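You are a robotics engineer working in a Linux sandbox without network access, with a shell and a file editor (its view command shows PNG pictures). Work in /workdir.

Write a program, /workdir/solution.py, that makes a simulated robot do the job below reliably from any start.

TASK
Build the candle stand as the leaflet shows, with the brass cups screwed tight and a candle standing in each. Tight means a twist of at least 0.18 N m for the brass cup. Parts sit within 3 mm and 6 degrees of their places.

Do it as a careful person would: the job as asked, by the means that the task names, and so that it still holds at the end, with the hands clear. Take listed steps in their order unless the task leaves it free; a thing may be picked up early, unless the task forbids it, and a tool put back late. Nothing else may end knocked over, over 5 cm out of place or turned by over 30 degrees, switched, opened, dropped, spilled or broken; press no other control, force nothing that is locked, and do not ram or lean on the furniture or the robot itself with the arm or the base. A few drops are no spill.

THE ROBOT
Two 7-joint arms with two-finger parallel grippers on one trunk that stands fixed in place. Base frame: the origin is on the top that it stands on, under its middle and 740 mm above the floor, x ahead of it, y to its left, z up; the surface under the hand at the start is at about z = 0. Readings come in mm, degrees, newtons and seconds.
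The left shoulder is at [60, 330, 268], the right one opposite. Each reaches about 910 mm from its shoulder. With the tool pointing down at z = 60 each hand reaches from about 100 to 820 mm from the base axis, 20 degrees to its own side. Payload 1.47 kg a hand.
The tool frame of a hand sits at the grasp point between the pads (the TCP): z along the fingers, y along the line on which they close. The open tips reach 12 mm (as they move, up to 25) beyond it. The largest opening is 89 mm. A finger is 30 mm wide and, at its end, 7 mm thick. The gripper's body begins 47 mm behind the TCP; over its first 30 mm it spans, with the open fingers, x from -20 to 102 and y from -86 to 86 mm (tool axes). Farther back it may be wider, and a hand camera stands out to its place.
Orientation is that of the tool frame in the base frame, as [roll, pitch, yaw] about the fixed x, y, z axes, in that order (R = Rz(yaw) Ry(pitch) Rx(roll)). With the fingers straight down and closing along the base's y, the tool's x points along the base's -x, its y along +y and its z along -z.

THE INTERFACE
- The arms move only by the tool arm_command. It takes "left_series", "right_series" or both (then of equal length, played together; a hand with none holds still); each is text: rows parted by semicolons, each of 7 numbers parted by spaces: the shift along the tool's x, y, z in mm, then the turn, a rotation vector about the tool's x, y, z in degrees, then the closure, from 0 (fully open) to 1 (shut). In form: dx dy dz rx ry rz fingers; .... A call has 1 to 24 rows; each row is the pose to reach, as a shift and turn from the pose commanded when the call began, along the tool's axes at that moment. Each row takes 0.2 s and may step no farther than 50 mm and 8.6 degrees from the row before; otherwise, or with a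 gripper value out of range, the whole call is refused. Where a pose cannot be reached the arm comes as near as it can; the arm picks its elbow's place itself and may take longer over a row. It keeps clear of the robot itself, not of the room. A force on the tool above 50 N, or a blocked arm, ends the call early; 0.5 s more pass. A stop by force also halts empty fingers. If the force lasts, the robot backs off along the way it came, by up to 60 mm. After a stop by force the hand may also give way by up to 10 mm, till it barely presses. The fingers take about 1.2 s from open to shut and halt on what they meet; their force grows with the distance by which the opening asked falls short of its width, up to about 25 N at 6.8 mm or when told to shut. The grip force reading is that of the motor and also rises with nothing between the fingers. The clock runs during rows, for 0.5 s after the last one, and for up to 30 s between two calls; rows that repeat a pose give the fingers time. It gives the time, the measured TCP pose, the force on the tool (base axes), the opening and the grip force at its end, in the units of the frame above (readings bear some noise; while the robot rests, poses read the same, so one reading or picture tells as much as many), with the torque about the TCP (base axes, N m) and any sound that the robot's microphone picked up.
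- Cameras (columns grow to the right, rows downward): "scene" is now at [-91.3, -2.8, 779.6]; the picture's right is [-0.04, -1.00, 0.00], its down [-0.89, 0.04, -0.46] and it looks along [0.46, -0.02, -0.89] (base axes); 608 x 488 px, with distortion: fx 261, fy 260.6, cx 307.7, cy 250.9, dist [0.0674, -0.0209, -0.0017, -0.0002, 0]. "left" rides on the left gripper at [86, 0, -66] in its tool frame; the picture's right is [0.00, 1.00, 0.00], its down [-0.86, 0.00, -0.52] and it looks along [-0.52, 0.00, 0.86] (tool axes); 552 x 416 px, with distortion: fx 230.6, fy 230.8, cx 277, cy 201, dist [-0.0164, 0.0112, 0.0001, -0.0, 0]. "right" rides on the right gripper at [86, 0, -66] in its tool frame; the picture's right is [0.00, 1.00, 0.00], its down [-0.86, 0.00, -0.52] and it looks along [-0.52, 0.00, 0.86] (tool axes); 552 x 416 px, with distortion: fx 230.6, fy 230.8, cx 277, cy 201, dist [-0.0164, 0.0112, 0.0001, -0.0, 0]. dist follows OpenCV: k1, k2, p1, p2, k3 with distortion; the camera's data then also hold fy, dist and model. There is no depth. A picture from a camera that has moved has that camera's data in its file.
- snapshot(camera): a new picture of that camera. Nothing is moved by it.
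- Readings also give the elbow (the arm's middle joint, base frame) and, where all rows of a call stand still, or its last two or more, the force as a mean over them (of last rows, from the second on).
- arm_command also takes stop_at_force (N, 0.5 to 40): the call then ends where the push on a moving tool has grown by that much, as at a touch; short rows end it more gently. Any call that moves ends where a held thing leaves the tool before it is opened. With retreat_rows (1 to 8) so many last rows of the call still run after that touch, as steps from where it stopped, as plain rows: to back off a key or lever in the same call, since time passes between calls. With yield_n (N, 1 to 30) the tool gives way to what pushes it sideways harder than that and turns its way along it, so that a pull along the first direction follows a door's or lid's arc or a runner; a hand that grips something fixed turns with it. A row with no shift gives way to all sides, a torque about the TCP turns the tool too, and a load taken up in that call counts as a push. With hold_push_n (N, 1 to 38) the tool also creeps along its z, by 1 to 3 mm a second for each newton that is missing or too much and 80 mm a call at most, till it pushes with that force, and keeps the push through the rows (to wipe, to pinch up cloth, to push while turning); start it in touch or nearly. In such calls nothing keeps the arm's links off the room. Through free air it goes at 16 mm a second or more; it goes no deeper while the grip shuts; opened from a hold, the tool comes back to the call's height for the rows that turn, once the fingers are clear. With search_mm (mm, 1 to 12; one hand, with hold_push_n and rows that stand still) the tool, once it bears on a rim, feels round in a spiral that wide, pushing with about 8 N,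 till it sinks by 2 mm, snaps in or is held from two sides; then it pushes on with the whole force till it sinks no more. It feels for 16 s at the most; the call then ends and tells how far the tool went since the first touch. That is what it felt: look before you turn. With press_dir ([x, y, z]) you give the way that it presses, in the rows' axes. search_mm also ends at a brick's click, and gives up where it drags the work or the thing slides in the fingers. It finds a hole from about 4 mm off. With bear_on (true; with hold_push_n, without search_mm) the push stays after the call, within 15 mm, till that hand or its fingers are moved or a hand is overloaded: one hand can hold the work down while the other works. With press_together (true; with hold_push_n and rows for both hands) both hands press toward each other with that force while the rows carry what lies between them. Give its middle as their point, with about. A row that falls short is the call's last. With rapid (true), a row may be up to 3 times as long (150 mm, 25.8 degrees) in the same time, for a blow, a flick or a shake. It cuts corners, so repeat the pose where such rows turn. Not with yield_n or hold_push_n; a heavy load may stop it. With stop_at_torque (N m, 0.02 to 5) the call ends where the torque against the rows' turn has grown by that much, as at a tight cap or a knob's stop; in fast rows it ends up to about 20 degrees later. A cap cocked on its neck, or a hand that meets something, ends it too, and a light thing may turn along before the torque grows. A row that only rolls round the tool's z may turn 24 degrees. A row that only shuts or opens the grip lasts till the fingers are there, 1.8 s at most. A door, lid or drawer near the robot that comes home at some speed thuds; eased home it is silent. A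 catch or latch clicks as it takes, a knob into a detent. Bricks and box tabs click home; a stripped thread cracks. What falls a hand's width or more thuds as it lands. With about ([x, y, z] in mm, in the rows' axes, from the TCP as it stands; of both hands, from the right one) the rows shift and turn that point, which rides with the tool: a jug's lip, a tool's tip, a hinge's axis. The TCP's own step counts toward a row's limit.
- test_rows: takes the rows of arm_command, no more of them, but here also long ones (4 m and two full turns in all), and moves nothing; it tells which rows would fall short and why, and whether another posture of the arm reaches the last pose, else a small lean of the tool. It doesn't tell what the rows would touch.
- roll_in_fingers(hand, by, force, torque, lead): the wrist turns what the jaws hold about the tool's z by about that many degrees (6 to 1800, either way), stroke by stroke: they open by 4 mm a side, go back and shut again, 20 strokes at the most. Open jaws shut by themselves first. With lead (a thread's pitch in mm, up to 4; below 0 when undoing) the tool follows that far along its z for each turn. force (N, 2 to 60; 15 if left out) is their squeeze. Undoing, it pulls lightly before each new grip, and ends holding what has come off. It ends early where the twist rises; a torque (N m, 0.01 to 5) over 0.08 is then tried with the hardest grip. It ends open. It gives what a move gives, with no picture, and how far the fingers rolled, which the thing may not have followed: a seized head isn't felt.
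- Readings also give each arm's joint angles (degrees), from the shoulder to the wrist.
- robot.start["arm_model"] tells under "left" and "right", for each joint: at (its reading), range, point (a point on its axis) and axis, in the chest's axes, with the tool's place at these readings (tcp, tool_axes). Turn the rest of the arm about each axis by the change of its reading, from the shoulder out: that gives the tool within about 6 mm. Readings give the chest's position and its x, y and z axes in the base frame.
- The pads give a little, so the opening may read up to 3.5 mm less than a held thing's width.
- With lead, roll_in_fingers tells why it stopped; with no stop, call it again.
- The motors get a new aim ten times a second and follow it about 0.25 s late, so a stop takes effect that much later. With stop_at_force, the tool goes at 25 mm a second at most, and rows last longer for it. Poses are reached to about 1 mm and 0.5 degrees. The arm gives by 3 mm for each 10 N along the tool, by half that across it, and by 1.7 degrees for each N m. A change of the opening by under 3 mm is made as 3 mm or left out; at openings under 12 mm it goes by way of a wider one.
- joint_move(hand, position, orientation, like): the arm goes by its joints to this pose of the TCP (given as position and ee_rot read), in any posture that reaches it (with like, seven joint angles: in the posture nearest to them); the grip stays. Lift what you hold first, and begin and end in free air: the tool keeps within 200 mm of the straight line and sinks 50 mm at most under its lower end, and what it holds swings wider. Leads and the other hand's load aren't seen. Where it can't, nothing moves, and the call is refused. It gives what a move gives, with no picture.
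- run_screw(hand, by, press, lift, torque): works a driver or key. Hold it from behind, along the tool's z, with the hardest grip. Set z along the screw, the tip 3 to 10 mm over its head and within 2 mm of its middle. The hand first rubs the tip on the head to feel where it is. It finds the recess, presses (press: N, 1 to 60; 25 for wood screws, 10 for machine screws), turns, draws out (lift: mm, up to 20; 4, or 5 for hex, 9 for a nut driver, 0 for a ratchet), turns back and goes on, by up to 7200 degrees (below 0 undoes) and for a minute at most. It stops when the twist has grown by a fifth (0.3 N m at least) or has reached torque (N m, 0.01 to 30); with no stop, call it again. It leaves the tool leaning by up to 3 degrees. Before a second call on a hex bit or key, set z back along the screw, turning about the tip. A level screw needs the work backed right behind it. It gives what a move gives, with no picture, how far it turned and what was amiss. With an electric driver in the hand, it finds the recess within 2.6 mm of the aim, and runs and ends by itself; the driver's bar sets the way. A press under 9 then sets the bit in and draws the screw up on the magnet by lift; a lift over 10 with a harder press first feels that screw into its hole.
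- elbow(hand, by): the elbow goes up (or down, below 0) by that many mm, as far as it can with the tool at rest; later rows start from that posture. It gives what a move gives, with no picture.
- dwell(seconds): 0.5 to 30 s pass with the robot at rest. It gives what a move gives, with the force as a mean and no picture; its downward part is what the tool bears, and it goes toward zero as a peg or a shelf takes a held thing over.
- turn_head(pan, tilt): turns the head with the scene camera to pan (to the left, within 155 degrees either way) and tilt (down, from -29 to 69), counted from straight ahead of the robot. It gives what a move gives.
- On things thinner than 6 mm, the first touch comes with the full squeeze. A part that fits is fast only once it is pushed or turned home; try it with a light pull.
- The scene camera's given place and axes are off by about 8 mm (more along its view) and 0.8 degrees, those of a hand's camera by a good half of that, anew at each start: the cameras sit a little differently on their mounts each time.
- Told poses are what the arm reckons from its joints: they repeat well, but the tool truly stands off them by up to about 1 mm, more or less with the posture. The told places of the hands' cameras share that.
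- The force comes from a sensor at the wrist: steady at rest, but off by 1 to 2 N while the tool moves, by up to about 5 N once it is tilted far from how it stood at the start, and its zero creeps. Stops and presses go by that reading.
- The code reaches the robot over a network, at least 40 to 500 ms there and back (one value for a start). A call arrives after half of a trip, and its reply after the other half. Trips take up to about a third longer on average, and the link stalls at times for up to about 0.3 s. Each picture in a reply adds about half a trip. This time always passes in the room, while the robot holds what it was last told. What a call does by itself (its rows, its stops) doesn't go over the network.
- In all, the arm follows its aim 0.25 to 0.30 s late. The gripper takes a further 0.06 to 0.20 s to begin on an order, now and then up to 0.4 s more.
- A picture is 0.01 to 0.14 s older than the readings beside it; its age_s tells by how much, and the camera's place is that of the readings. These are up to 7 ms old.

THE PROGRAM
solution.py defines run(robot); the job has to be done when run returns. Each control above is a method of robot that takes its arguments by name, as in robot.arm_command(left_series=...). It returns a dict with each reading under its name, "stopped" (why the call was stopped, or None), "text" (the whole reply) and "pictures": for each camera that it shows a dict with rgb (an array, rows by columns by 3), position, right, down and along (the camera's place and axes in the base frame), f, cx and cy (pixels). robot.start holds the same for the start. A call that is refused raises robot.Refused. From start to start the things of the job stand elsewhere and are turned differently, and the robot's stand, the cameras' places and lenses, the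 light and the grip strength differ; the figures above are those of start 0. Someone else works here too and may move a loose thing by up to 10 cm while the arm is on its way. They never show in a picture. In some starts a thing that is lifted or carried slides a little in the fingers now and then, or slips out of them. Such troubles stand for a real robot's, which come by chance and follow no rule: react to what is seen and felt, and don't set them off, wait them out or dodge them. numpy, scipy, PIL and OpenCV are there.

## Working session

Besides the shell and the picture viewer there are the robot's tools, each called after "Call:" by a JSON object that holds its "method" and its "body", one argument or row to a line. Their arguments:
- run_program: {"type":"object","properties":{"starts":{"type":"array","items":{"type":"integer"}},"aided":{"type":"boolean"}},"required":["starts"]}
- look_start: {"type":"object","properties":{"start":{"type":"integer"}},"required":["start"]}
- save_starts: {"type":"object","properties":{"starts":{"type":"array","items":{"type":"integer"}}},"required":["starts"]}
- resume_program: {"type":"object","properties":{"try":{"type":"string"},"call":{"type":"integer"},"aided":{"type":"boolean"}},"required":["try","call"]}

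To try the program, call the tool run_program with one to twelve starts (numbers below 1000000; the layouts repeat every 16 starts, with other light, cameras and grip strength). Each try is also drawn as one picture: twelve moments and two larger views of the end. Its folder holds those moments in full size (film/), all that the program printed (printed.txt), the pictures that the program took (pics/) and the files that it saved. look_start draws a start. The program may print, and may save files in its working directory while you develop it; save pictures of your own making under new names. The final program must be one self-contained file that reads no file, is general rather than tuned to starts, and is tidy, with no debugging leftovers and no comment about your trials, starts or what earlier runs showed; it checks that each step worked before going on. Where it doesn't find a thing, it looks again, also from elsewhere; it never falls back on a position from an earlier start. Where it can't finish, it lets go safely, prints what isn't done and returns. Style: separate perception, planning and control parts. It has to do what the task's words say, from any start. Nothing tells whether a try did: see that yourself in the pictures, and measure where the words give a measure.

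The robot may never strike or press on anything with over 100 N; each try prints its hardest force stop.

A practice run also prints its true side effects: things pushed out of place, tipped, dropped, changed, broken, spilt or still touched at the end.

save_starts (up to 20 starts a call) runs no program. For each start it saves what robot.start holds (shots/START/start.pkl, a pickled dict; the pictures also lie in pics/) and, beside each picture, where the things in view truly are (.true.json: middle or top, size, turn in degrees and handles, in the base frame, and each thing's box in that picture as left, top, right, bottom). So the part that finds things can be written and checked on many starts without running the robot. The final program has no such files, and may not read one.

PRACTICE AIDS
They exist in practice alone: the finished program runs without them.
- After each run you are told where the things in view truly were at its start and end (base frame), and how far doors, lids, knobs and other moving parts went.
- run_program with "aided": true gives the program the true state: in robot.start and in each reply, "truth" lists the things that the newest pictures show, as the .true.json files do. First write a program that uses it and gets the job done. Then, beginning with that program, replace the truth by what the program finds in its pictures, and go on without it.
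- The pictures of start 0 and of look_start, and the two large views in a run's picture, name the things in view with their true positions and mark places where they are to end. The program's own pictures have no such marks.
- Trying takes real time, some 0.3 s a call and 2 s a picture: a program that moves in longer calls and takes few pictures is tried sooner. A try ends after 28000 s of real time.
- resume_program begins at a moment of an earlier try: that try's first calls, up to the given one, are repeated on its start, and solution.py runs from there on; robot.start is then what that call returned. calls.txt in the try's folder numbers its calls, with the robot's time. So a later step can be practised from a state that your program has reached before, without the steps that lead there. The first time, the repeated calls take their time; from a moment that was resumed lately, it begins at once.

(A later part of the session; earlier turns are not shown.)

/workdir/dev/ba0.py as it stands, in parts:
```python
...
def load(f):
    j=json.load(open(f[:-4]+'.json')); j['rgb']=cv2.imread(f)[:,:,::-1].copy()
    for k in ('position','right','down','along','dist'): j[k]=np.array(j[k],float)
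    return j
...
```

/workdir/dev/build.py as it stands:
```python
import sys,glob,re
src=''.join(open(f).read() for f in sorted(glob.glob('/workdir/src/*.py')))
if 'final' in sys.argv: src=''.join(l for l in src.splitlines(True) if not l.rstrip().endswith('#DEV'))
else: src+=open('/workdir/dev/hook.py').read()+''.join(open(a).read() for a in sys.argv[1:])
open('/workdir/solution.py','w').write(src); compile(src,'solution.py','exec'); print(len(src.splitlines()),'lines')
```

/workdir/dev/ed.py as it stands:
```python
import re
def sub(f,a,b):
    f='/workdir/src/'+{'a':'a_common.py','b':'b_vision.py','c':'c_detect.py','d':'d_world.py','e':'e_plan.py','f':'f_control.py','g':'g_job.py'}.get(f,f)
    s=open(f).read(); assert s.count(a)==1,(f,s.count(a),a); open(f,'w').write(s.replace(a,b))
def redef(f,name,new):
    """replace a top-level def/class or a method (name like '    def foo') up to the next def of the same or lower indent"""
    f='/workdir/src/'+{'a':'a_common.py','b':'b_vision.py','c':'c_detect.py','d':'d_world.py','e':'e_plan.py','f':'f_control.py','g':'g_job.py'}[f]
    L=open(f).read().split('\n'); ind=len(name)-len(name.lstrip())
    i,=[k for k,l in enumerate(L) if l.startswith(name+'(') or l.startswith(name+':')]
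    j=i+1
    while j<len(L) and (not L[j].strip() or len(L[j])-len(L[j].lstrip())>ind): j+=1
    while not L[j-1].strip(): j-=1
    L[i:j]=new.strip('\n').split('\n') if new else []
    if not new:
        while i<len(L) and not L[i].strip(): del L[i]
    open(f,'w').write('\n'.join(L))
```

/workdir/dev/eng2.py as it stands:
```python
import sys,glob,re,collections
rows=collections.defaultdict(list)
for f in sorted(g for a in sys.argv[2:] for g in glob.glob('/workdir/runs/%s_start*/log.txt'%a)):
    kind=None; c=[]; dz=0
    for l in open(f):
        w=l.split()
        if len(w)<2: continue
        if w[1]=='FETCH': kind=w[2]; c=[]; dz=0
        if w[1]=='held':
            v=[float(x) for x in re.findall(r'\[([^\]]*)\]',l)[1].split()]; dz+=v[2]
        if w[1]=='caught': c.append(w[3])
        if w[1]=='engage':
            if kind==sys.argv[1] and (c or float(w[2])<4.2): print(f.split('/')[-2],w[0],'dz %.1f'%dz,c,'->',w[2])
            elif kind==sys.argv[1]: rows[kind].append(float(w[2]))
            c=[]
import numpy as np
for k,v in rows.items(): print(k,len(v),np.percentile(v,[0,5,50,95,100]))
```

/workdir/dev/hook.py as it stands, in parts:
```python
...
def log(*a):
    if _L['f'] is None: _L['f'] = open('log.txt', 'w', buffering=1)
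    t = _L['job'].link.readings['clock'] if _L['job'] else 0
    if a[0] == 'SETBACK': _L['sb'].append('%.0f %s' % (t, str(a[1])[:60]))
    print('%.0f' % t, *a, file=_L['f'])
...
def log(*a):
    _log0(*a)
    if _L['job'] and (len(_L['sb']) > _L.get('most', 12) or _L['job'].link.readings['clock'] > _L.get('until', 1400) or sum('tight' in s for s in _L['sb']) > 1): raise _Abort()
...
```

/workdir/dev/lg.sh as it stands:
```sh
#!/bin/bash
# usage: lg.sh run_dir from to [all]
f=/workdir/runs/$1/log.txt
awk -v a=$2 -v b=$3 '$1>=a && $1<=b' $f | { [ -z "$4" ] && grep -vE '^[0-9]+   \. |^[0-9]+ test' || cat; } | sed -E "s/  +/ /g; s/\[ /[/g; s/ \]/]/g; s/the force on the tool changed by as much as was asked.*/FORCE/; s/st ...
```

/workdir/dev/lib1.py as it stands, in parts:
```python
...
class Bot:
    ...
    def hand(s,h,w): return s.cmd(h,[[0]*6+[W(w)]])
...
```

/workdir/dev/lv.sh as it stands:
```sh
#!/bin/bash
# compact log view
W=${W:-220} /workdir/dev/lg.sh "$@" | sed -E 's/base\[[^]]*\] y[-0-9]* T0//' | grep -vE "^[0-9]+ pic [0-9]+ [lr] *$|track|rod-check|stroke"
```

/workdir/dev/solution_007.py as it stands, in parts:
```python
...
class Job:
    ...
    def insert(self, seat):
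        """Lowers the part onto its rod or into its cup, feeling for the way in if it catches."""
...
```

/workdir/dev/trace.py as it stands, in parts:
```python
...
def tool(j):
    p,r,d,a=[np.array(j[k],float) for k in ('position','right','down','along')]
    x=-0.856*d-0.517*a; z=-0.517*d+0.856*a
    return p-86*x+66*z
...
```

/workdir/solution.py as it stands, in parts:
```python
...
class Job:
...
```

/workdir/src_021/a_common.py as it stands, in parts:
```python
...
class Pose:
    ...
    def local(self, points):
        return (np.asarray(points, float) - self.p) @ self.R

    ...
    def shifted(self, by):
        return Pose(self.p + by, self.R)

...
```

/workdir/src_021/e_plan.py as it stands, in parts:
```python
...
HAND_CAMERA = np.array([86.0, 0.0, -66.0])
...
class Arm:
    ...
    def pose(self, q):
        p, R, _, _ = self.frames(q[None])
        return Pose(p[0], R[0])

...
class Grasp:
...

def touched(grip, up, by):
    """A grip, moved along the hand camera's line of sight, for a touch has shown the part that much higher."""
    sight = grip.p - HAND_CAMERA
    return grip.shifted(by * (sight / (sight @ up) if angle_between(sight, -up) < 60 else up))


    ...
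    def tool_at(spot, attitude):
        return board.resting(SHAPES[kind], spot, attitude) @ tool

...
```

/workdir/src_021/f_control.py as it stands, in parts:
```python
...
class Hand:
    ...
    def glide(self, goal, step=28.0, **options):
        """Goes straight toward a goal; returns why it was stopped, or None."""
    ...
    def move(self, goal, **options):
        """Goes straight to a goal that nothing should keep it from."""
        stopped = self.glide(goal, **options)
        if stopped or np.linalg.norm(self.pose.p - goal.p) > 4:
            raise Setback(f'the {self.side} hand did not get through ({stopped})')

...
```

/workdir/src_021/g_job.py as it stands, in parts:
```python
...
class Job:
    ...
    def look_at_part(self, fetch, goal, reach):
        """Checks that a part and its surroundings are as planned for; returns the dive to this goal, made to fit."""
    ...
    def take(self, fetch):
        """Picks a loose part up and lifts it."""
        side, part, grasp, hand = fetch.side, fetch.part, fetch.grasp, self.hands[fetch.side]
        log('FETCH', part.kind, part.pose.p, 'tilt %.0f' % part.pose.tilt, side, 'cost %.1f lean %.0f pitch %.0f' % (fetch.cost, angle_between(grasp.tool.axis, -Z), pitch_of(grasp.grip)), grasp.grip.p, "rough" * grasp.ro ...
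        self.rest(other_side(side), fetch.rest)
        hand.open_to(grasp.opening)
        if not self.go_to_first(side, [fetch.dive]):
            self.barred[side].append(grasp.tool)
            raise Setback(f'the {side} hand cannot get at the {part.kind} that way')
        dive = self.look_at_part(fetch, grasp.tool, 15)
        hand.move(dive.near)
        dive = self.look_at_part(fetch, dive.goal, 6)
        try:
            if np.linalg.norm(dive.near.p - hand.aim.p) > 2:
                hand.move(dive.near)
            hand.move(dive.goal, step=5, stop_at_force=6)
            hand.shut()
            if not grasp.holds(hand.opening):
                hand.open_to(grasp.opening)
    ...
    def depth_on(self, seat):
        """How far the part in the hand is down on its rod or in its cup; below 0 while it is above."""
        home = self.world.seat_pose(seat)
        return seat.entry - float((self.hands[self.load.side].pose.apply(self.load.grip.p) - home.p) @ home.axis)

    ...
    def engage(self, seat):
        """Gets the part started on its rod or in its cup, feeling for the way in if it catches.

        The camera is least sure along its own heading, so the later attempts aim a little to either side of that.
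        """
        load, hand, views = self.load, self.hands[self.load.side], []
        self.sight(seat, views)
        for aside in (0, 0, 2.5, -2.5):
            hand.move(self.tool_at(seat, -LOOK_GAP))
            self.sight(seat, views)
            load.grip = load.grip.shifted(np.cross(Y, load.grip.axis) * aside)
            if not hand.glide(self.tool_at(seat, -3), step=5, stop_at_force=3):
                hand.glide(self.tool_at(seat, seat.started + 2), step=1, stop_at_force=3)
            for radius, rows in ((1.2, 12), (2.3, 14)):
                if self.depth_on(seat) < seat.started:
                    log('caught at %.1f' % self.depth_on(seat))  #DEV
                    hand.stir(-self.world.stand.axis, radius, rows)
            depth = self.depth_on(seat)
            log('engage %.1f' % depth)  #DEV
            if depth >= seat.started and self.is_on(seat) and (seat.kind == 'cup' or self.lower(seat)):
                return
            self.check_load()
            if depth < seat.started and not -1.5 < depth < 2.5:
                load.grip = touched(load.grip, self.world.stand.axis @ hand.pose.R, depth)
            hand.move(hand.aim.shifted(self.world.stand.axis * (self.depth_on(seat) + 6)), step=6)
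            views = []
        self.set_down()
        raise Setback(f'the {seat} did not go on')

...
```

```bash
cd /workdir; grep -c "e 0.00 q 0.00" runs/01[3-9]_*/log.txt runs/02*/log.txt | grep -v ":0"; grep -n "HAND_CAMERA\|APPROACH" src/*.py | cut -c1-170; grep -n "^def plan_fetch" -A48 src/e_plan.py
```

```text
runs/013_start18/log.txt:1
runs/013_start20/log.txt:1
runs/013_start21/log.txt:1
runs/014_start18/log.txt:1
runs/014_start32/log.txt:1
runs/014_start46/log.txt:1
runs/016_start48/log.txt:1
runs/016_start49/log.txt:1
runs/016_start50/log.txt:1
runs/016_start55/log.txt:1
runs/016_start60/log.txt:1
runs/019_start87/log.txt:1
runs/020_start79/log.txt:1
runs/022_start113/log.txt:1
runs/022_start97/log.txt:2
src/e_plan.py:8:HAND_CAMERA = np.array([86.0, 0.0, -66.0])
src/e_plan.py:10:APPROACH = 55.0     # length of the last, straight stretch toward a part
src/e_plan.py:396:    return APPROACH * unit(Z - across * across[2])
src/e_plan.py:426:    sight = grip.p - HAND_CAMERA
src/e_plan.py:505:            dives = list(filter(None, plan_dives(arm, goals, Z * APPROACH, obstacles, width + 14, hang_of(kind), now)))
src/e_plan.py:634:    back = world.stand.axis * APPROACH
src/e_plan.py:636:    leaving = plan_dives(arm, [place @ grip for grip in grips], Z * APPROACH, obstacles, 30, 30, now)
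src/g_job.py:479:        hand.move(world.stand @ grip.shifted(Z * APPROACH))
544:def plan_fetch(arm, world, part, seat, idle_arm, rest, now, barred, margin):
545-    """The best way for one arm to take a part for a seat, or None. Barred are tool poses that did not work."""
546-    picking = obstacles_of(world, idle_arm, but_part=part)
547-    seating = obstacles_of(world, idle_arm, but_part=part, but_rod=seat.rod)
548-    options = [grasp for grasp in grasps(part, world.ground) if not any(alike(grasp.tool, pose) for pose in barred)]
549-    doubt = 5 * sum(np.linalg.norm(pose.p - part.pose.p) < 50 for pose in barred)
550-    onward, best = {}, None
551-
552-    def onward_cost(grasp):
553-        key = pitch_of(grasp.grip) // 30 if grasp.rough else tuple(np.round([*grasp.grip.p, *grasp.grip.axis], 1))
554-        if key not in onward:
555-            dives = [] if grasp.rough else plan_seating(arm, world, seat, grasp.grip, grasp.width, seating, now)
556-            detour = 0 if dives else 10
557-            dives = dives or plan_set_down(arm, world, part.kind, grasp.grip, grasp.width, picking, now)
558-            onward[key] = dives[0].cost + detour if dives else np.inf
559-        return onward[key]
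560-
561-    for _, group in itertools.groupby(enumerate(options), lambda option: option[0] // 48):
562-        group = [grasp for _, grasp in group]
563-        if best and group[0].cost + 1.5 > best.cost:
564-            break
565-        backs = np.array([way_to(part.kind, g.tool) for g in group])
566-        opening = max(g.opening for g in group)
567-        dives = plan_dives(arm, [g.tool for g in group], backs, picking, opening, hang_of(part.kind), now, margin)
568-        for grasp, dive in zip(group, dives):
569-            if dive and (best is None or grasp.cost + dive.cost < best.cost):
570-                cost = grasp.cost + dive.cost + onward_cost(grasp)
571-                if cost < (best.cost if best else np.inf):
572-                    best = Fetch(cost, arm.side, rest, part, grasp, dive, margin)
573-    return best and replace(best, cost=best.cost + doubt)
574-
575-
576-def plan_stroke(arm, q, obstacles, opening):
577-    """How far the hand may roll back and forth from this posture to screw."""
578-    start, counts = arm.pose(q), []
579-    for way in (-1, 1):
580-        posture, count = q[None], 0
581-        while count < 12:
582-            R = start.R @ turn(Z * way * STROKE_STEP * (count + 1))
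583-            posture, valid = arm.follow(posture, start.p[None], R[None])
584-            if not valid[0] or abs(posture[0, 6]) > 150 or arm.gap(posture, obstacles, opening)[0] < 5:
585-                break
586-            count += 1
587-        counts.append(count)
588-    back = min(counts[0], max(6, 12 - counts[1]))
589-    return STROKE_STEP * back, STROKE_STEP * min(counts[1], 12 - back)
590-
591-
592-def stands_firmly(world):
```

```bash
cd /workdir; python3 - <<'EOF'
import sys; sys.path.insert(0,'/workdir/dev')
from ed import *
sub('e','''def touched(grip, up, by):''','''def out_of_sight(tool, place):
    """Whether a place under a leaning hand lies past the edge of what its camera sees."""
    return tool.local(place)[0] > HAND_CAMERA[0] + 20


def touched(grip, up, by):''')
sub('g','''        dive = self.look_at_part(fetch, grasp.tool, 15)
''','''        if out_of_sight(hand.aim, part.pose.p):
            hand.move(hand.aim.shifted((fetch.dive.near.p - hand.aim.p) * 0.6))
        dive = self.look_at_part(fetch, grasp.tool, 15)
''')
sub('g','''                hand.glide(self.tool_at(seat, seat.started + 2), step=1, stop_at_force=3)
''','''                hand.glide(self.tool_at(seat, seat.started + 2), step=1, stop_at_force=3)
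            if seat.kind == 'cup' and -8 < self.depth_on(seat) < -1.5:     # it hangs lower than it seemed to
                load.grip = load.grip.shifted(Z * -self.depth_on(seat))
''')
EOF
python3 dev/build.py; W=200 dev/lv.sh 022_start129 586 660 | grep -v "^[0-9]* pic" | head -24
```

```text
2472 lines
589 held cup [-2. 0.5 29.2] [0.2 0.4 0.] pitch 1.8/1.9 q 0.82 at [188.4 112.4 158.8] w 27.8 31.1
595 caught at 0.4
598 engage 6.1
598 held cup [-2. 0.5 29.2] [0. 0. 0.] pitch 1.9/2.6 q 0.85 at [188.3 112. 127.9] w 27.8 31.1
598 off [-1.1 0.8]
652 tighten 2 0.163 [-0.7 -3.8 8.3] lag 0.5
653 tighten 5 0.152 [-0.8 -3.9 8.] lag 0.9
654 tighten 8 0.201 [-0.4 -4. 8.2] lag 0.8
655 tighten 10 0.212 [-0.6 -4. 8.2] lag 0.8
656 tighten 12 0.233 [-0.2 -3.1 7.6] lag 0.6
658 tighten 14 0.192 [-0.7 -3.3 7.8] lag 0.9
659 tighten 16 0.180 [1.1 -1. 6.4] lag 0.7
660 tighten 18 0.201 [1.4 0.1 4.5] lag 0.7
```

Call:
{"method": "run_program", "body": {
  "starts": [97,113,129,91],
  "aided": true
}}

```text
start 97: the program ran to its end; ended at 724 s after 465 calls; force stops 0; side effects: none; picture: runs/023_start97/film.png
truly, at the start (base frame, mm): candle stand base middle [139.0, 16.0, 81.0], turned -107.0 degrees; pine knob middle [336.0, -111.0, 26.0], turned 5.0 degrees; white ball middle [431.0, -128.0, 27.0], turned 12.0 degrees; pine knob middle [352.0, 239.0, 26.0], turned 131.0 degrees; grey disc middle [243.0, -316.0, 19.0], turned 46.0 degrees; white ball middle [393.0, -270.0, 27.0], turned 170.0 degrees; grey disc middle [223.0, 361.0, 19.0], turned 39.0 degrees; pine knob middle [-22.0, 102.0, 17.0], turned 74.0 degrees; white ball middle [269.0, -93.0, 27.0], turned 18.0 degrees; red candle middle [457.0, -254.0, 68.0], turned -90.0 degrees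; red candle middle [457.0, -314.0, 68.0], turned -90.0 degrees; red candle middle [457.0, -374.0, 68.0], turned -90.0 degrees; brass cup middle [374.0, 80.0, 27.0], turned -151.0 degrees; brass cup middle [419.0, 192.0, 27.0], turned 81.0 degrees; brass cup middle [433.0, -26.0, 27.0], turned 158.0 degrees; candle stand work board middle [337.0, -24.0, 15.0], turned -90.0 degrees
truly, at the end (base frame, mm): candle stand base middle [180.0, 14.0, 83.0], turned -95.0 degrees; pine knob middle [171.0, -86.0, 54.0], turned -7.0 degrees; white ball middle [189.0, 113.0, 89.0], turned 52.0 degrees; pine knob middle [189.0, 114.0, 54.0], turned 74.0 degrees; grey disc middle [180.0, 14.0, 81.0], turned 114.0 degrees; white ball middle [180.0, 14.0, 109.0], turned 69.0 degrees; grey disc middle [180.0, 14.0, 137.0], turned -41.0 degrees; pine knob middle [180.0, 14.0, 54.0], turned -133.0 degrees; white ball middle [171.0, -86.0, 89.0], turned 7.0 degrees; red candle middle [171.0, -85.0, 178.0], turned -65.0 degrees; red candle middle [180.0, 14.0, 218.0], turned -26.0 degrees; red candle middle [189.0, 113.0, 178.0], turned 25.0 degrees; brass cup middle [171.0, -85.0, 125.0], turned 157.0 degrees; brass cup middle [180.0, 14.0, 165.0], turned 11.0 degrees; brass cup middle [189.0, 114.0, 125.0], turned 168.0 degrees
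The cup on the outer rod was tightened with 0.30 N m.
The cup on the outer rod was tightened with 0.33 N m.
The cup on the middle rod was tightened with 0.33 N m.
The candle stand is built.
t 724 wall 1434 cpu 88|169 the knob does not lie as it seemed to|348 something is in the way of the disc

start 113: the program ran to its end; ended at 920 s after 473 calls; force stops 0; side effects: none; picture: runs/023_start113/film.png
truly, at the start (base frame, mm): candle stand base middle [139.0, 16.0, 81.0], turned -107.0 degrees; pine knob middle [336.0, -111.0, 26.0], turned 5.0 degrees; white ball middle [431.0, -128.0, 27.0], turned 12.0 degrees; pine knob middle [352.0, 239.0, 26.0], turned 131.0 degrees; grey disc middle [243.0, -316.0, 19.0], turned 46.0 degrees; white ball middle [393.0, -270.0, 27.0], turned 170.0 degrees; pine knob middle [-22.0, 102.0, 17.0], turned 74.0 degrees; white ball middle [269.0, -93.0, 27.0], turned 18.0 degrees; red candle middle [457.0, -254.0, 68.0], turned -90.0 degrees; red candle middle [457.0, -314.0, 68.0], turned -90.0 degrees; red candle middle [457.0, -374.0, 68.0], turned -90.0 degrees; brass cup middle [374.0, 80.0, 27.0], turned -151.0 degrees; brass cup middle [419.0, 192.0, 27.0], turned 81.0 degrees; brass cup middle [433.0, -26.0, 27.0], turned 158.0 degrees; candle stand leaflet middle [632.0, -24.0, 133.0], turned -90.0 degrees; candle stand work board middle [337.0, -24.0, 15.0], turned -90.0 degrees
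truly, at the end (base frame, mm): candle stand base middle [180.0, 12.0, 83.0], turned -94.0 degrees; pine knob middle [174.0, -88.0, 54.0], turned -1.0 degrees; white ball middle [186.0, 112.0, 89.0], turned 53.0 degrees; pine knob middle [186.0, 112.0, 54.0], turned 79.0 degrees; grey disc middle [180.0, 12.0, 81.0], turned 113.0 degrees; white ball middle [180.0, 12.0, 109.0], turned 75.0 degrees; grey disc middle [180.0, 12.0, 137.0], turned -39.0 degrees; pine knob middle [180.0, 12.0, 54.0], turned -91.0 degrees; white ball middle [174.0, -88.0, 89.0], turned -17.0 degrees; red candle middle [174.0, -88.0, 178.0], turned -56.0 degrees; red candle middle [180.0, 12.0, 218.0], turned -19.0 degrees; red candle middle [186.0, 112.0, 178.0], turned 26.0 degrees; brass cup middle [174.0, -88.0, 125.0], turned 161.0 degrees; brass cup middle [180.0, 12.0, 165.0], turned 14.0 degrees; brass cup middle [187.0, 112.0, 125.0], turned -160.0 degrees
The cup on the outer rod was tightened with 0.34 N m.
The cup on the outer rod was tightened with 0.34 N m.
The cup on the middle rod was tightened with 0.32 N m.
The candle stand is built.
t 920 wall 1844 cpu 81

start 129: the program ran to its end; ended at 1026 s after 540 calls; force stops 0; side effects: none; picture: runs/023_start129/film.png
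truly, at the start (base frame, mm): candle stand base middle [139.0, 16.0, 81.0], turned -107.0 degrees; pine knob middle [336.0, -111.0, 26.0], turned 5.0 degrees; white ball middle [431.0, -128.0, 27.0], turned 12.0 degrees; pine knob middle [352.0, 239.0, 26.0], turned 131.0 degrees; grey disc middle [243.0, -316.0, 19.0], turned 46.0 degrees; white ball middle [393.0, -270.0, 27.0], turned 170.0 degrees; pine knob middle [-22.0, 102.0, 17.0], turned 74.0 degrees; white ball middle [269.0, -93.0, 27.0], turned 18.0 degrees; red candle middle [457.0, -254.0, 68.0], turned -90.0 degrees; red candle middle [457.0, -314.0, 68.0], turned -90.0 degrees; red candle middle [457.0, -374.0, 68.0], turned -90.0 degrees; brass cup middle [374.0, 80.0, 27.0], turned -151.0 degrees; brass cup middle [419.0, 192.0, 27.0], turned 81.0 degrees; brass cup middle [433.0, -26.0, 27.0], turned 158.0 degrees; candle stand leaflet middle [632.0, -24.0, 133.0], turned -90.0 degrees; candle stand work board middle [337.0, -24.0, 15.0], turned -90.0 degrees
truly, at the end (base frame, mm): candle stand base middle [180.0, 15.0, 83.0], turned -95.0 degrees; pine knob middle [188.0, 115.0, 54.0], turned 35.0 degrees; white ball middle [189.0, 115.0, 89.0], turned 52.0 degrees; pine knob middle [171.0, -85.0, 54.0], turned 65.0 degrees; grey disc middle [179.0, 15.0, 81.0], turned 103.0 degrees; white ball middle [179.0, 15.0, 109.0], turned 71.0 degrees; grey disc middle [180.0, 15.0, 137.0], turned -40.0 degrees; pine knob middle [179.0, 15.0, 54.0], turned -149.0 degrees; white ball middle [171.0, -85.0, 89.0], turned 2.0 degrees; red candle middle [171.0, -85.0, 178.0], turned 25.0 degrees; red candle middle [180.0, 15.0, 218.0], turned -27.0 degrees; red candle middle [188.0, 115.0, 178.0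], turned 25.0 degrees; brass cup middle [180.0, 15.0, 165.0], turned -146.0 degrees; brass cup middle [171.0, -85.0, 125.0], turned 9.0 degrees; brass cup middle [188.0, 115.0, 125.0], turned 159.0 degrees
The cup on the outer rod was tightened with 0.32 N m.
The cup on the outer rod was tightened with 0.30 N m.
The cup on the middle rod was tightened with 0.26 N m.
The candle stand is built.
t 1026 wall 1962 cpu 105|108 the knob is not where it was|173 the knob does not lie as it seemed to|238 the knob does not lie as it seemed to|522 the left hand did not get through (stopped in row 1 (left ha|542 the left hand did not get through (stopped in row 4 (left ha|664 the right hand did not get through (stopped in row 4 (right

start 91: the program ran to its end; ended at 771 s after 471 calls; force stops 0; side effects: none; picture: runs/023_start91/film.png
truly, at the start (base frame, mm): candle stand base middle [324.0, -166.0, 83.0], turned 79.0 degrees; pine knob middle [457.0, 35.0, 26.0], turned 116.0 degrees; white ball middle [475.0, -90.0, 27.0], turned -83.0 degrees; pine knob middle [429.0, 201.0, 26.0], turned 131.0 degrees; grey disc middle [131.0, -137.0, 10.0], turned 9.0 degrees; white ball middle [419.0, -371.0, 27.0], turned -19.0 degrees; grey disc middle [161.0, 28.0, 10.0], turned 50.0 degrees; pine knob middle [82.0, 119.0, 17.0], turned -28.0 degrees; white ball middle [176.0, -340.0, 19.0], turned 138.0 degrees; red candle middle [507.0, -254.0, 68.0], turned -90.0 degrees; red candle middle [507.0, -314.0, 68.0], turned -90.0 degrees; red candle middle [507.0, -374.0, 68.0], turned -90.0 degrees; brass cup middle [406.0, 108.0, 27.0], turned 12.0 degrees; brass cup middle [546.0, 55.0, 27.0], turned -69.0 degrees; brass cup middle [526.0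, -167.0, 27.0], turned -173.0 degrees; candle stand work board middle [387.0, -24.0, 15.0], turned -90.0 degrees
truly, at the end (base frame, mm): candle stand base middle [321.0, -167.0, 83.0], turned 79.0 degrees; pine knob middle [302.0, -266.0, 54.0], turned 91.0 degrees; white ball middle [302.0, -265.0, 89.0], turned -92.0 degrees; pine knob middle [340.0, -68.0, 54.0], turned 85.0 degrees; grey disc middle [321.0, -166.0, 137.0], turned -36.0 degrees; white ball middle [340.0, -68.0, 89.0], turned 76.0 degrees; grey disc middle [321.0, -167.0, 81.0], turned 6.0 degrees; pine knob middle [321.0, -167.0, 54.0], turned -9.0 degrees; white ball middle [321.0, -166.0, 109.0], turned -166.0 degrees; red candle middle [302.0, -265.0, 178.0], turned -42.0 degrees; red candle middle [321.0, -166.0, 218.0], turned -56.0 degrees; red candle middle [340.0, -69.0, 178.0], turned 4.0 degrees; brass cup middle [302.0, -265.0, 125.0], turned -31.0 degrees; brass cup middle [321.0, -167.0, 165.0], turned 126.0 degrees; brass cup middle [340.0, -69.0, 125.0], turned 132.0 degrees
The cup on the outer rod was tightened with 0.31 N m.
The cup on the outer rod was tightened with 0.33 N m.
The cup on the middle rod was tightened with 0.32 N m.
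The candle stand is built.
t 771 wall 1566 cpu 97|322 something is in the way of the ball
```

```bash
cd /workdir; cp dev/final_021.py solution.py
```

```text
(no output)
```

```bash
cd /workdir; W=175 dev/lv.sh 023_start129 160 275 | grep -E "FETCH|refit|SETBACK|held|SEATED|noticed"; echo; W=175 dev/lv.sh 023_start129 505 700 | grep -E "FETCH|SETBACK|caught|engage|SEATED|noticed"; python3 dev/eng2.py cup 023; grep -h "tighten" runs/022_start129/log.txt | head -18 | cut -c1-60 | tr '\n' ';'
```

```text
160 FETCH knob [366.2 -28.3 28.8] tilt 35 right cost 7.8 lean 35 pitch 0 [-10. 0. 10.6] 
173 refit knob [364. -20.2 26.] [-2.2 8.1 -2.9] tilt 35/0 e 1.00 q 1.00
173 SETBACK the knob does not lie as it seemed to
173 FETCH knob [364. -20.2 26.] tilt 0 right cost 2.0 lean 0 pitch 0 [0. 0. 9.6] 
183 refit knob [364.5 -21.8 26.] [0.5 -1.6 -0.] tilt 0/0 e 0.99 q 0.99
187 refit knob [364.5 -21.9 25.9] [0. -0.1 -0.] tilt 0/0 e 0.87 q 0.89
199 held knob [0.3 0.1 9.4] [0.5 0.1 -0.1] pitch 0.0/0.3 q 0.91 at [189.1 113.3 220.1] w 34.8 35.9
202 held knob [0.2 -0.6 9.3] [-0.1 -0.7 -0.1] pitch 0.3/1.1 q 0.92 at [188. 113.9 158.4] w 34.8 35.9
208 held knob [0.7 0.4 9.3] [0.5 1.1 -0.] pitch 1.1/0.9 q 0.91 at [189. 114.2 127.9] w 34.8 35.9
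219 SEATED knob on the outer rod 0.5
221 FETCH knob [-12.8 99.6 21.4] tilt 42 left cost 13.3 lean 35 pitch 7 [9.1 0. 10.7] 
238 refit knob [-23.2 101.6 16.9] [-10.3 2. -4.5] tilt 42/0 e 0.67 q 0.49
238 SETBACK the knob does not lie as it seemed to
241 FETCH knob [-23.2 101.6 16.9] tilt 0 left cost 6.5 lean 0 pitch 0 [0. 0. 9.6] 
246 refit knob [-22.5 102. 16.9] [0.7 0.4 -0.] tilt 0/0 e 0.76 q 0.72
250 refit knob [-22.8 102.3 16.9] [-0.3 0.2 0.] tilt 0/0 e 0.68 q 0.59
265 held knob [0.2 0.5 9.5] [0.3 0.5 0.] pitch 0.3/0.2 q 0.72 at [179.4 13.7 220.9] w 36.3 36.3
268 held knob [0.1 0.7 9.5] [-0.2 0.2 0.] pitch 0.2/0.2 q 0.71 at [179.1 15.2 198.2] w 36.3 36.3
275 held knob [-0.2 0.4 9.5] [-0.2 -0.3 -0.] pitch 0.2/0.3 q 0.67 at [179.3 14.5 167.4] w 36.3 36.3

522 SETBACK the left hand did not get through (row 1: the held thing left the tool; 
525 noticed cup [429.9 -30.2 27.] tilt 0 q 0.84
525 FETCH cup [419. 191.5 26.9] tilt 0 left cost 0.6 lean 0 pitch 0 [0. 0. 22.6] 
542 SETBACK the left hand did not get through (row 4: the held thing left the tool; 
546 noticed cup [418.9 185.5 27.1] tilt 0 q 0.90
546 FETCH cup [418.9 185.5 27.1] tilt 0 left cost 0.6 lean 0 pitch 0 [0. 0. 22.6] 
576 caught at 0.5
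580 caught at 3.1
583 engage 6.0
642 SEATED cup on the outer rod -0.3
644 FETCH cup [429.9 -30.2 27.] tilt 0 right cost 0.9 lean 0 pitch 0 [0. 0. 22.6] 
664 SETBACK the right hand did not get through (row 4: the held thing left the tool; 
668 noticed cup [428.4 -32.6 27.] tilt 0 q 0.91
668 FETCH cup [428.4 -32.6 27.] tilt 0 right cost 0.5 lean 0 pitch 0 [0. 0. 22.6] 
699 engage 5.2
023_start113 509 dz 2.7 ['0.7'] -> 5.7
023_start113 619 dz 0.0 ['-0.7', '2.6'] -> 4.9
023_start113 727 dz 0.5 ['0.5'] -> 6.0
023_start129 583 dz 0.8 ['0.5', '3.1'] -> 6.0
023_start129 799 dz 0.0 ['0.4'] -> 5.4
023_start91 506 dz 0.0 ['-0.4', '-0.4'] -> 5.1
023_start91 614 dz 0.0 ['0.4'] -> 5.5
023_start97 402 dz 0.1 ['-0.3'] -> 5.3
023_start97 494 dz 0.1 ['-0.0', '-0.1'] -> 5.2
cup 3 [5.1  5.11 5.2  5.29 5.3 ]
529 tighten 2 0.071 [-2.1  4.4  9.4] lag 0.6;530 tighten 5 0.221 [-3.6  1.8  8.2] lag 0.8;531 tighten 7 0.270 [-3.8  1.7  8.2] lag 1.0;533 tighten 9 0.251 [-3.6  1.8  8.1] lag 1.2;534 tighten 11 0.330 [-3.8  1.7  8.1] lag 1.3;652 tighten 2 0.163 [-0.7 -3.8  8.3] lag 0.5;653 tighten 5 0.152 [-0.8 -3.9  8. ] lag 0.9;654 tighten 8 0.201 [-0.4 -4.   8.2] lag 0.8;655 tighten 10 0.212 [-0.6 -4.   8.2] lag 0.8;656 tighten 12 0.233 [-0.2 -3.1  7.6] lag 0.6;658 tighten 14 0.192 [-0.7 -3.3  7.8] lag 0.9;659 tighten 16 0.180 [ 1.1 -1.   6.4] lag 0.7;660 tighten 18 0.201 [1.4 0.1 4.5] lag 0.7;661 tighten 20 0.182 [ 1.1 -0.2  4.8] lag 0.5;662 tighten 22 0.151 [ 1.  -0.6  5. ] lag 0.4;664 tighten 24 0.140 [ 1.2 -0.2  4.9] lag 0.5;665 tighten 26 0.142 [0.5 0.  5.2] lag 0.6;666 tighten 28 0.062 [ 0.7 -2.8  6.2] lag 0.2;
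```

```bash
cd /workdir; cat > dev/x_low.py <<'EOF'


_sight0 = Job.sight
def _sight(self, seat, views):
    _sight0(self, seat, views)
    load = self.load
    if seat.kind == 'cup' and len(views) == 2 and not getattr(load, 'fooled', False):
        load.fooled = True
        load.grip = load.grip.shifted(Z * -{0: 2.5, 2: 4.0, 1: 6.0}[seat.rod])
        log('FOOLED')
Job.sight = _sight
EOF
python3 dev/build.py dev/x_low.py; tail -12 solution.py | head -5
```

```text
2483 lines
        print('ABORTED'); log_end(_L['job'])


_sight0 = Job.sight
def _sight(self, seat, views):
```

Call:
{"method": "run_program", "body": {
  "starts": [98,95],
  "aided": true
}}

```text
start 98: the program ran to its end; ended at 692 s after 455 calls; force stops 0; side effects: none; picture: runs/024_start98/film.png
truly, at the start (base frame, mm): candle stand base middle [302.0, -74.0, 83.0], turned -90.0 degrees; pine knob middle [396.0, 72.0, 26.0], turned 129.0 degrees; white ball middle [543.0, -94.0, 27.0], turned -160.0 degrees; pine knob middle [376.0, 189.0, 26.0], turned -16.0 degrees; grey disc middle [200.0, -61.0, 15.0], turned -112.0 degrees; white ball middle [352.0, -410.0, 27.0], turned 30.0 degrees; grey disc middle [304.0, 304.0, 19.0], turned -115.0 degrees; pine knob middle [248.0, 158.0, 26.0], turned -179.0 degrees; white ball middle [95.0, -244.0, 18.0], turned -172.0 degrees; red candle middle [507.0, -304.0, 68.0], turned -90.0 degrees; red candle middle [507.0, -364.0, 68.0], turned -90.0 degrees; red candle middle [507.0, -424.0, 68.0], turned -90.0 degrees; brass cup middle [504.0, -256.0, 27.0], turned 73.0 degrees; brass cup middle [510.0, 63.0, 27.0], turned 64.0 degrees; brass cup middle [434.0, -59.0, 27.0], turned 28.0 degrees; candle stand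 work board middle [387.0, -74.0, 15.0], turned -90.0 degrees
truly, at the end (base frame, mm): candle stand base middle [299.0, -75.0, 83.0], turned -91.0 degrees; pine knob middle [297.0, -176.0, 54.0], turned 144.0 degrees; white ball middle [301.0, 24.0, 89.0], turned 80.0 degrees; pine knob middle [301.0, 25.0, 54.0], turned -34.0 degrees; grey disc middle [300.0, -76.0, 81.0], turned -166.0 degrees; white ball middle [297.0, -176.0, 89.0], turned 71.0 degrees; grey disc middle [299.0, -75.0, 137.0], turned -176.0 degrees; pine knob middle [299.0, -76.0, 54.0], turned 169.0 degrees; white ball middle [299.0, -76.0, 109.0], turned 155.0 degrees; red candle middle [297.0, -176.0, 178.0], turned -16.0 degrees; red candle middle [299.0, -75.0, 218.0], turned -46.0 degrees; red candle middle [301.0, 25.0, 178.0], turned 14.0 degrees; brass cup middle [299.0, -75.0, 165.0], turned 38.0 degrees; brass cup middle [301.0, 25.0, 125.0], turned 61.0 degrees; brass cup middle [297.0, -175.0, 125.0], turned -4.0 degrees
The cup on the outer rod was tightened with 0.32 N m.
The cup on the outer rod was tightened with 0.35 N m.
The cup on the middle rod was tightened with 0.31 N m.
The candle stand is built.
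t 692 wall 1368 cpu 82|64 the knob is not where it was|70 something is in the way of the knob|140 the knob is not where it was

start 95: the program ran to its end; ended at 700 s after 443 calls; force stops 0; side effects: none; picture: runs/024_start95/film.png
truly, at the start (base frame, mm): candle stand base middle [316.0, -26.0, 83.0], turned -90.0 degrees; pine knob middle [513.0, -100.0, 26.0], turned -8.0 degrees; white ball middle [475.0, -189.0, 27.0], turned 174.0 degrees; pine knob middle [368.0, 317.0, 26.0], turned -164.0 degrees; grey disc middle [218.0, -339.0, 19.0], turned 41.0 degrees; white ball middle [561.0, -419.0, 27.0], turned -85.0 degrees; grey disc middle [313.0, 195.0, 19.0], turned 3.0 degrees; pine knob middle [154.0, 220.0, 17.0], turned 42.0 degrees; white ball middle [130.0, -87.0, 18.0], turned 23.0 degrees; red candle middle [507.0, -254.0, 68.0], turned -90.0 degrees; red candle middle [507.0, -314.0, 68.0], turned -90.0 degrees; red candle middle [507.0, -374.0, 68.0], turned -90.0 degrees; brass cup middle [496.0, 50.0, 27.0], turned -142.0 degrees; brass cup middle [397.0, 12.0, 27.0], turned -147.0 degrees; brass cup middle [444.0, -56.0, 27.0], turned 44.0 degrees; candle stand work board middle [387.0, -24.0, 15.0], turned -90.0 degrees
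truly, at the end (base frame, mm): candle stand base middle [318.0, -29.0, 83.0], turned -90.0 degrees; pine knob middle [318.0, -129.0, 54.0], turned -34.0 degrees; white ball middle [318.0, 70.0, 89.0], turned -96.0 degrees; pine knob middle [318.0, 70.0, 54.0], turned 151.0 degrees; grey disc middle [318.0, -30.0, 137.0], turned 81.0 degrees; white ball middle [319.0, -30.0, 109.0], turned 35.0 degrees; grey disc middle [319.0, -29.0, 81.0], turned -14.0 degrees; pine knob middle [319.0, -29.0, 54.0], turned 23.0 degrees; white ball middle [318.0, -129.0, 89.0], turned 21.0 degrees; red candle middle [318.0, -130.0, 178.0], turned -15.0 degrees; red candle middle [318.0, -29.0, 218.0], turned -45.0 degrees; red candle middle [318.0, 70.0, 178.0], turned 15.0 degrees; brass cup middle [318.0, -129.0, 125.0], turned -177.0 degrees; brass cup middle [318.0, -29.0, 165.0], turned -110.0 degrees; brass cup middle [318.0, 71.0, 125.0], turned 29.0 degrees
The cup on the outer rod was tightened with 0.37 N m.
The cup on the outer rod was tightened with 0.30 N m.
The cup on the middle rod was tightened with 0.29 N m.
The candle stand is built.
t 700 wall 1426 cpu 79
```

```bash
cd /workdir; cp dev/final_021.py solution.py; for r in 024_start98 024_start95; do W=150 dev/lv.sh $r 0 9999 | awk '/FETCH cup/{f=1} /FETCH candle/{f=0} f' | grep -E "FOOLED|caught|engage|SETBACK|SEATED" | tr '\n' ';'; echo; done
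```

```text
366 FOOLED;369 caught at -0.0;372 caught at 1.2;376 engage 5.0;422 SEATED cup on the outer rod -0.0;442 FOOLED;446 caught at 1.3;449 caught at 1.4;453 engage 1.4;459 caught at -0.4;462 engage 4.6;513 SEATED cup on the outer rod -0.0;535 FOOLED;538 caught at -0.0;541 engage 4.2;592 SEATED cup on the middle rod -0.2;
363 FOOLED;367 caught at -0.0;370 engage 5.3;421 SEATED cup on the outer rod -0.0;440 FOOLED;444 caught at -0.0;447 engage 4.7;500 SEATED cup on the outer rod -0.1;524 FOOLED;527 caught at -9.6;530 caught at -4.2;534 engage -4.1;538 caught at -0.0;542 engage 5.7;595 SEATED cup on the middle rod 0.1;
```

```bash
cd /workdir; python3 - <<'EOF'
import sys; sys.path.insert(0,'/workdir/dev')
from ed import *
sub('g','''            if seat.kind == 'cup' and -8 < self.depth_on(seat) < -1.5:     # it hangs lower than it seemed to
                load.grip = load.grip.shifted(Z * -self.depth_on(seat))
''','')
EOF
python3 dev/build.py final; awk 'length>120' solution.py | wc -l; grep -cE "DEV|pickle|truth|FOOLED" solution.py; diff solution.py dev/final_021.py; cp solution.py dev/final_025.py; rm -rf src_025; cp -r src src_025
```

```text
2397 lines
0
0
1489,1493d1488
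< def out_of_sight(tool, place):
<     """Whether a place under a leaning hand lies past the edge of what its camera sees."""
<     return tool.local(place)[0] > HAND_CAMERA[0] + 20
< 
< 
2073,2074d2067
<         if out_of_sight(hand.aim, part.pose.p):
<             hand.move(hand.aim.shifted((fetch.dive.near.p - hand.aim.p) * 0.6))
```

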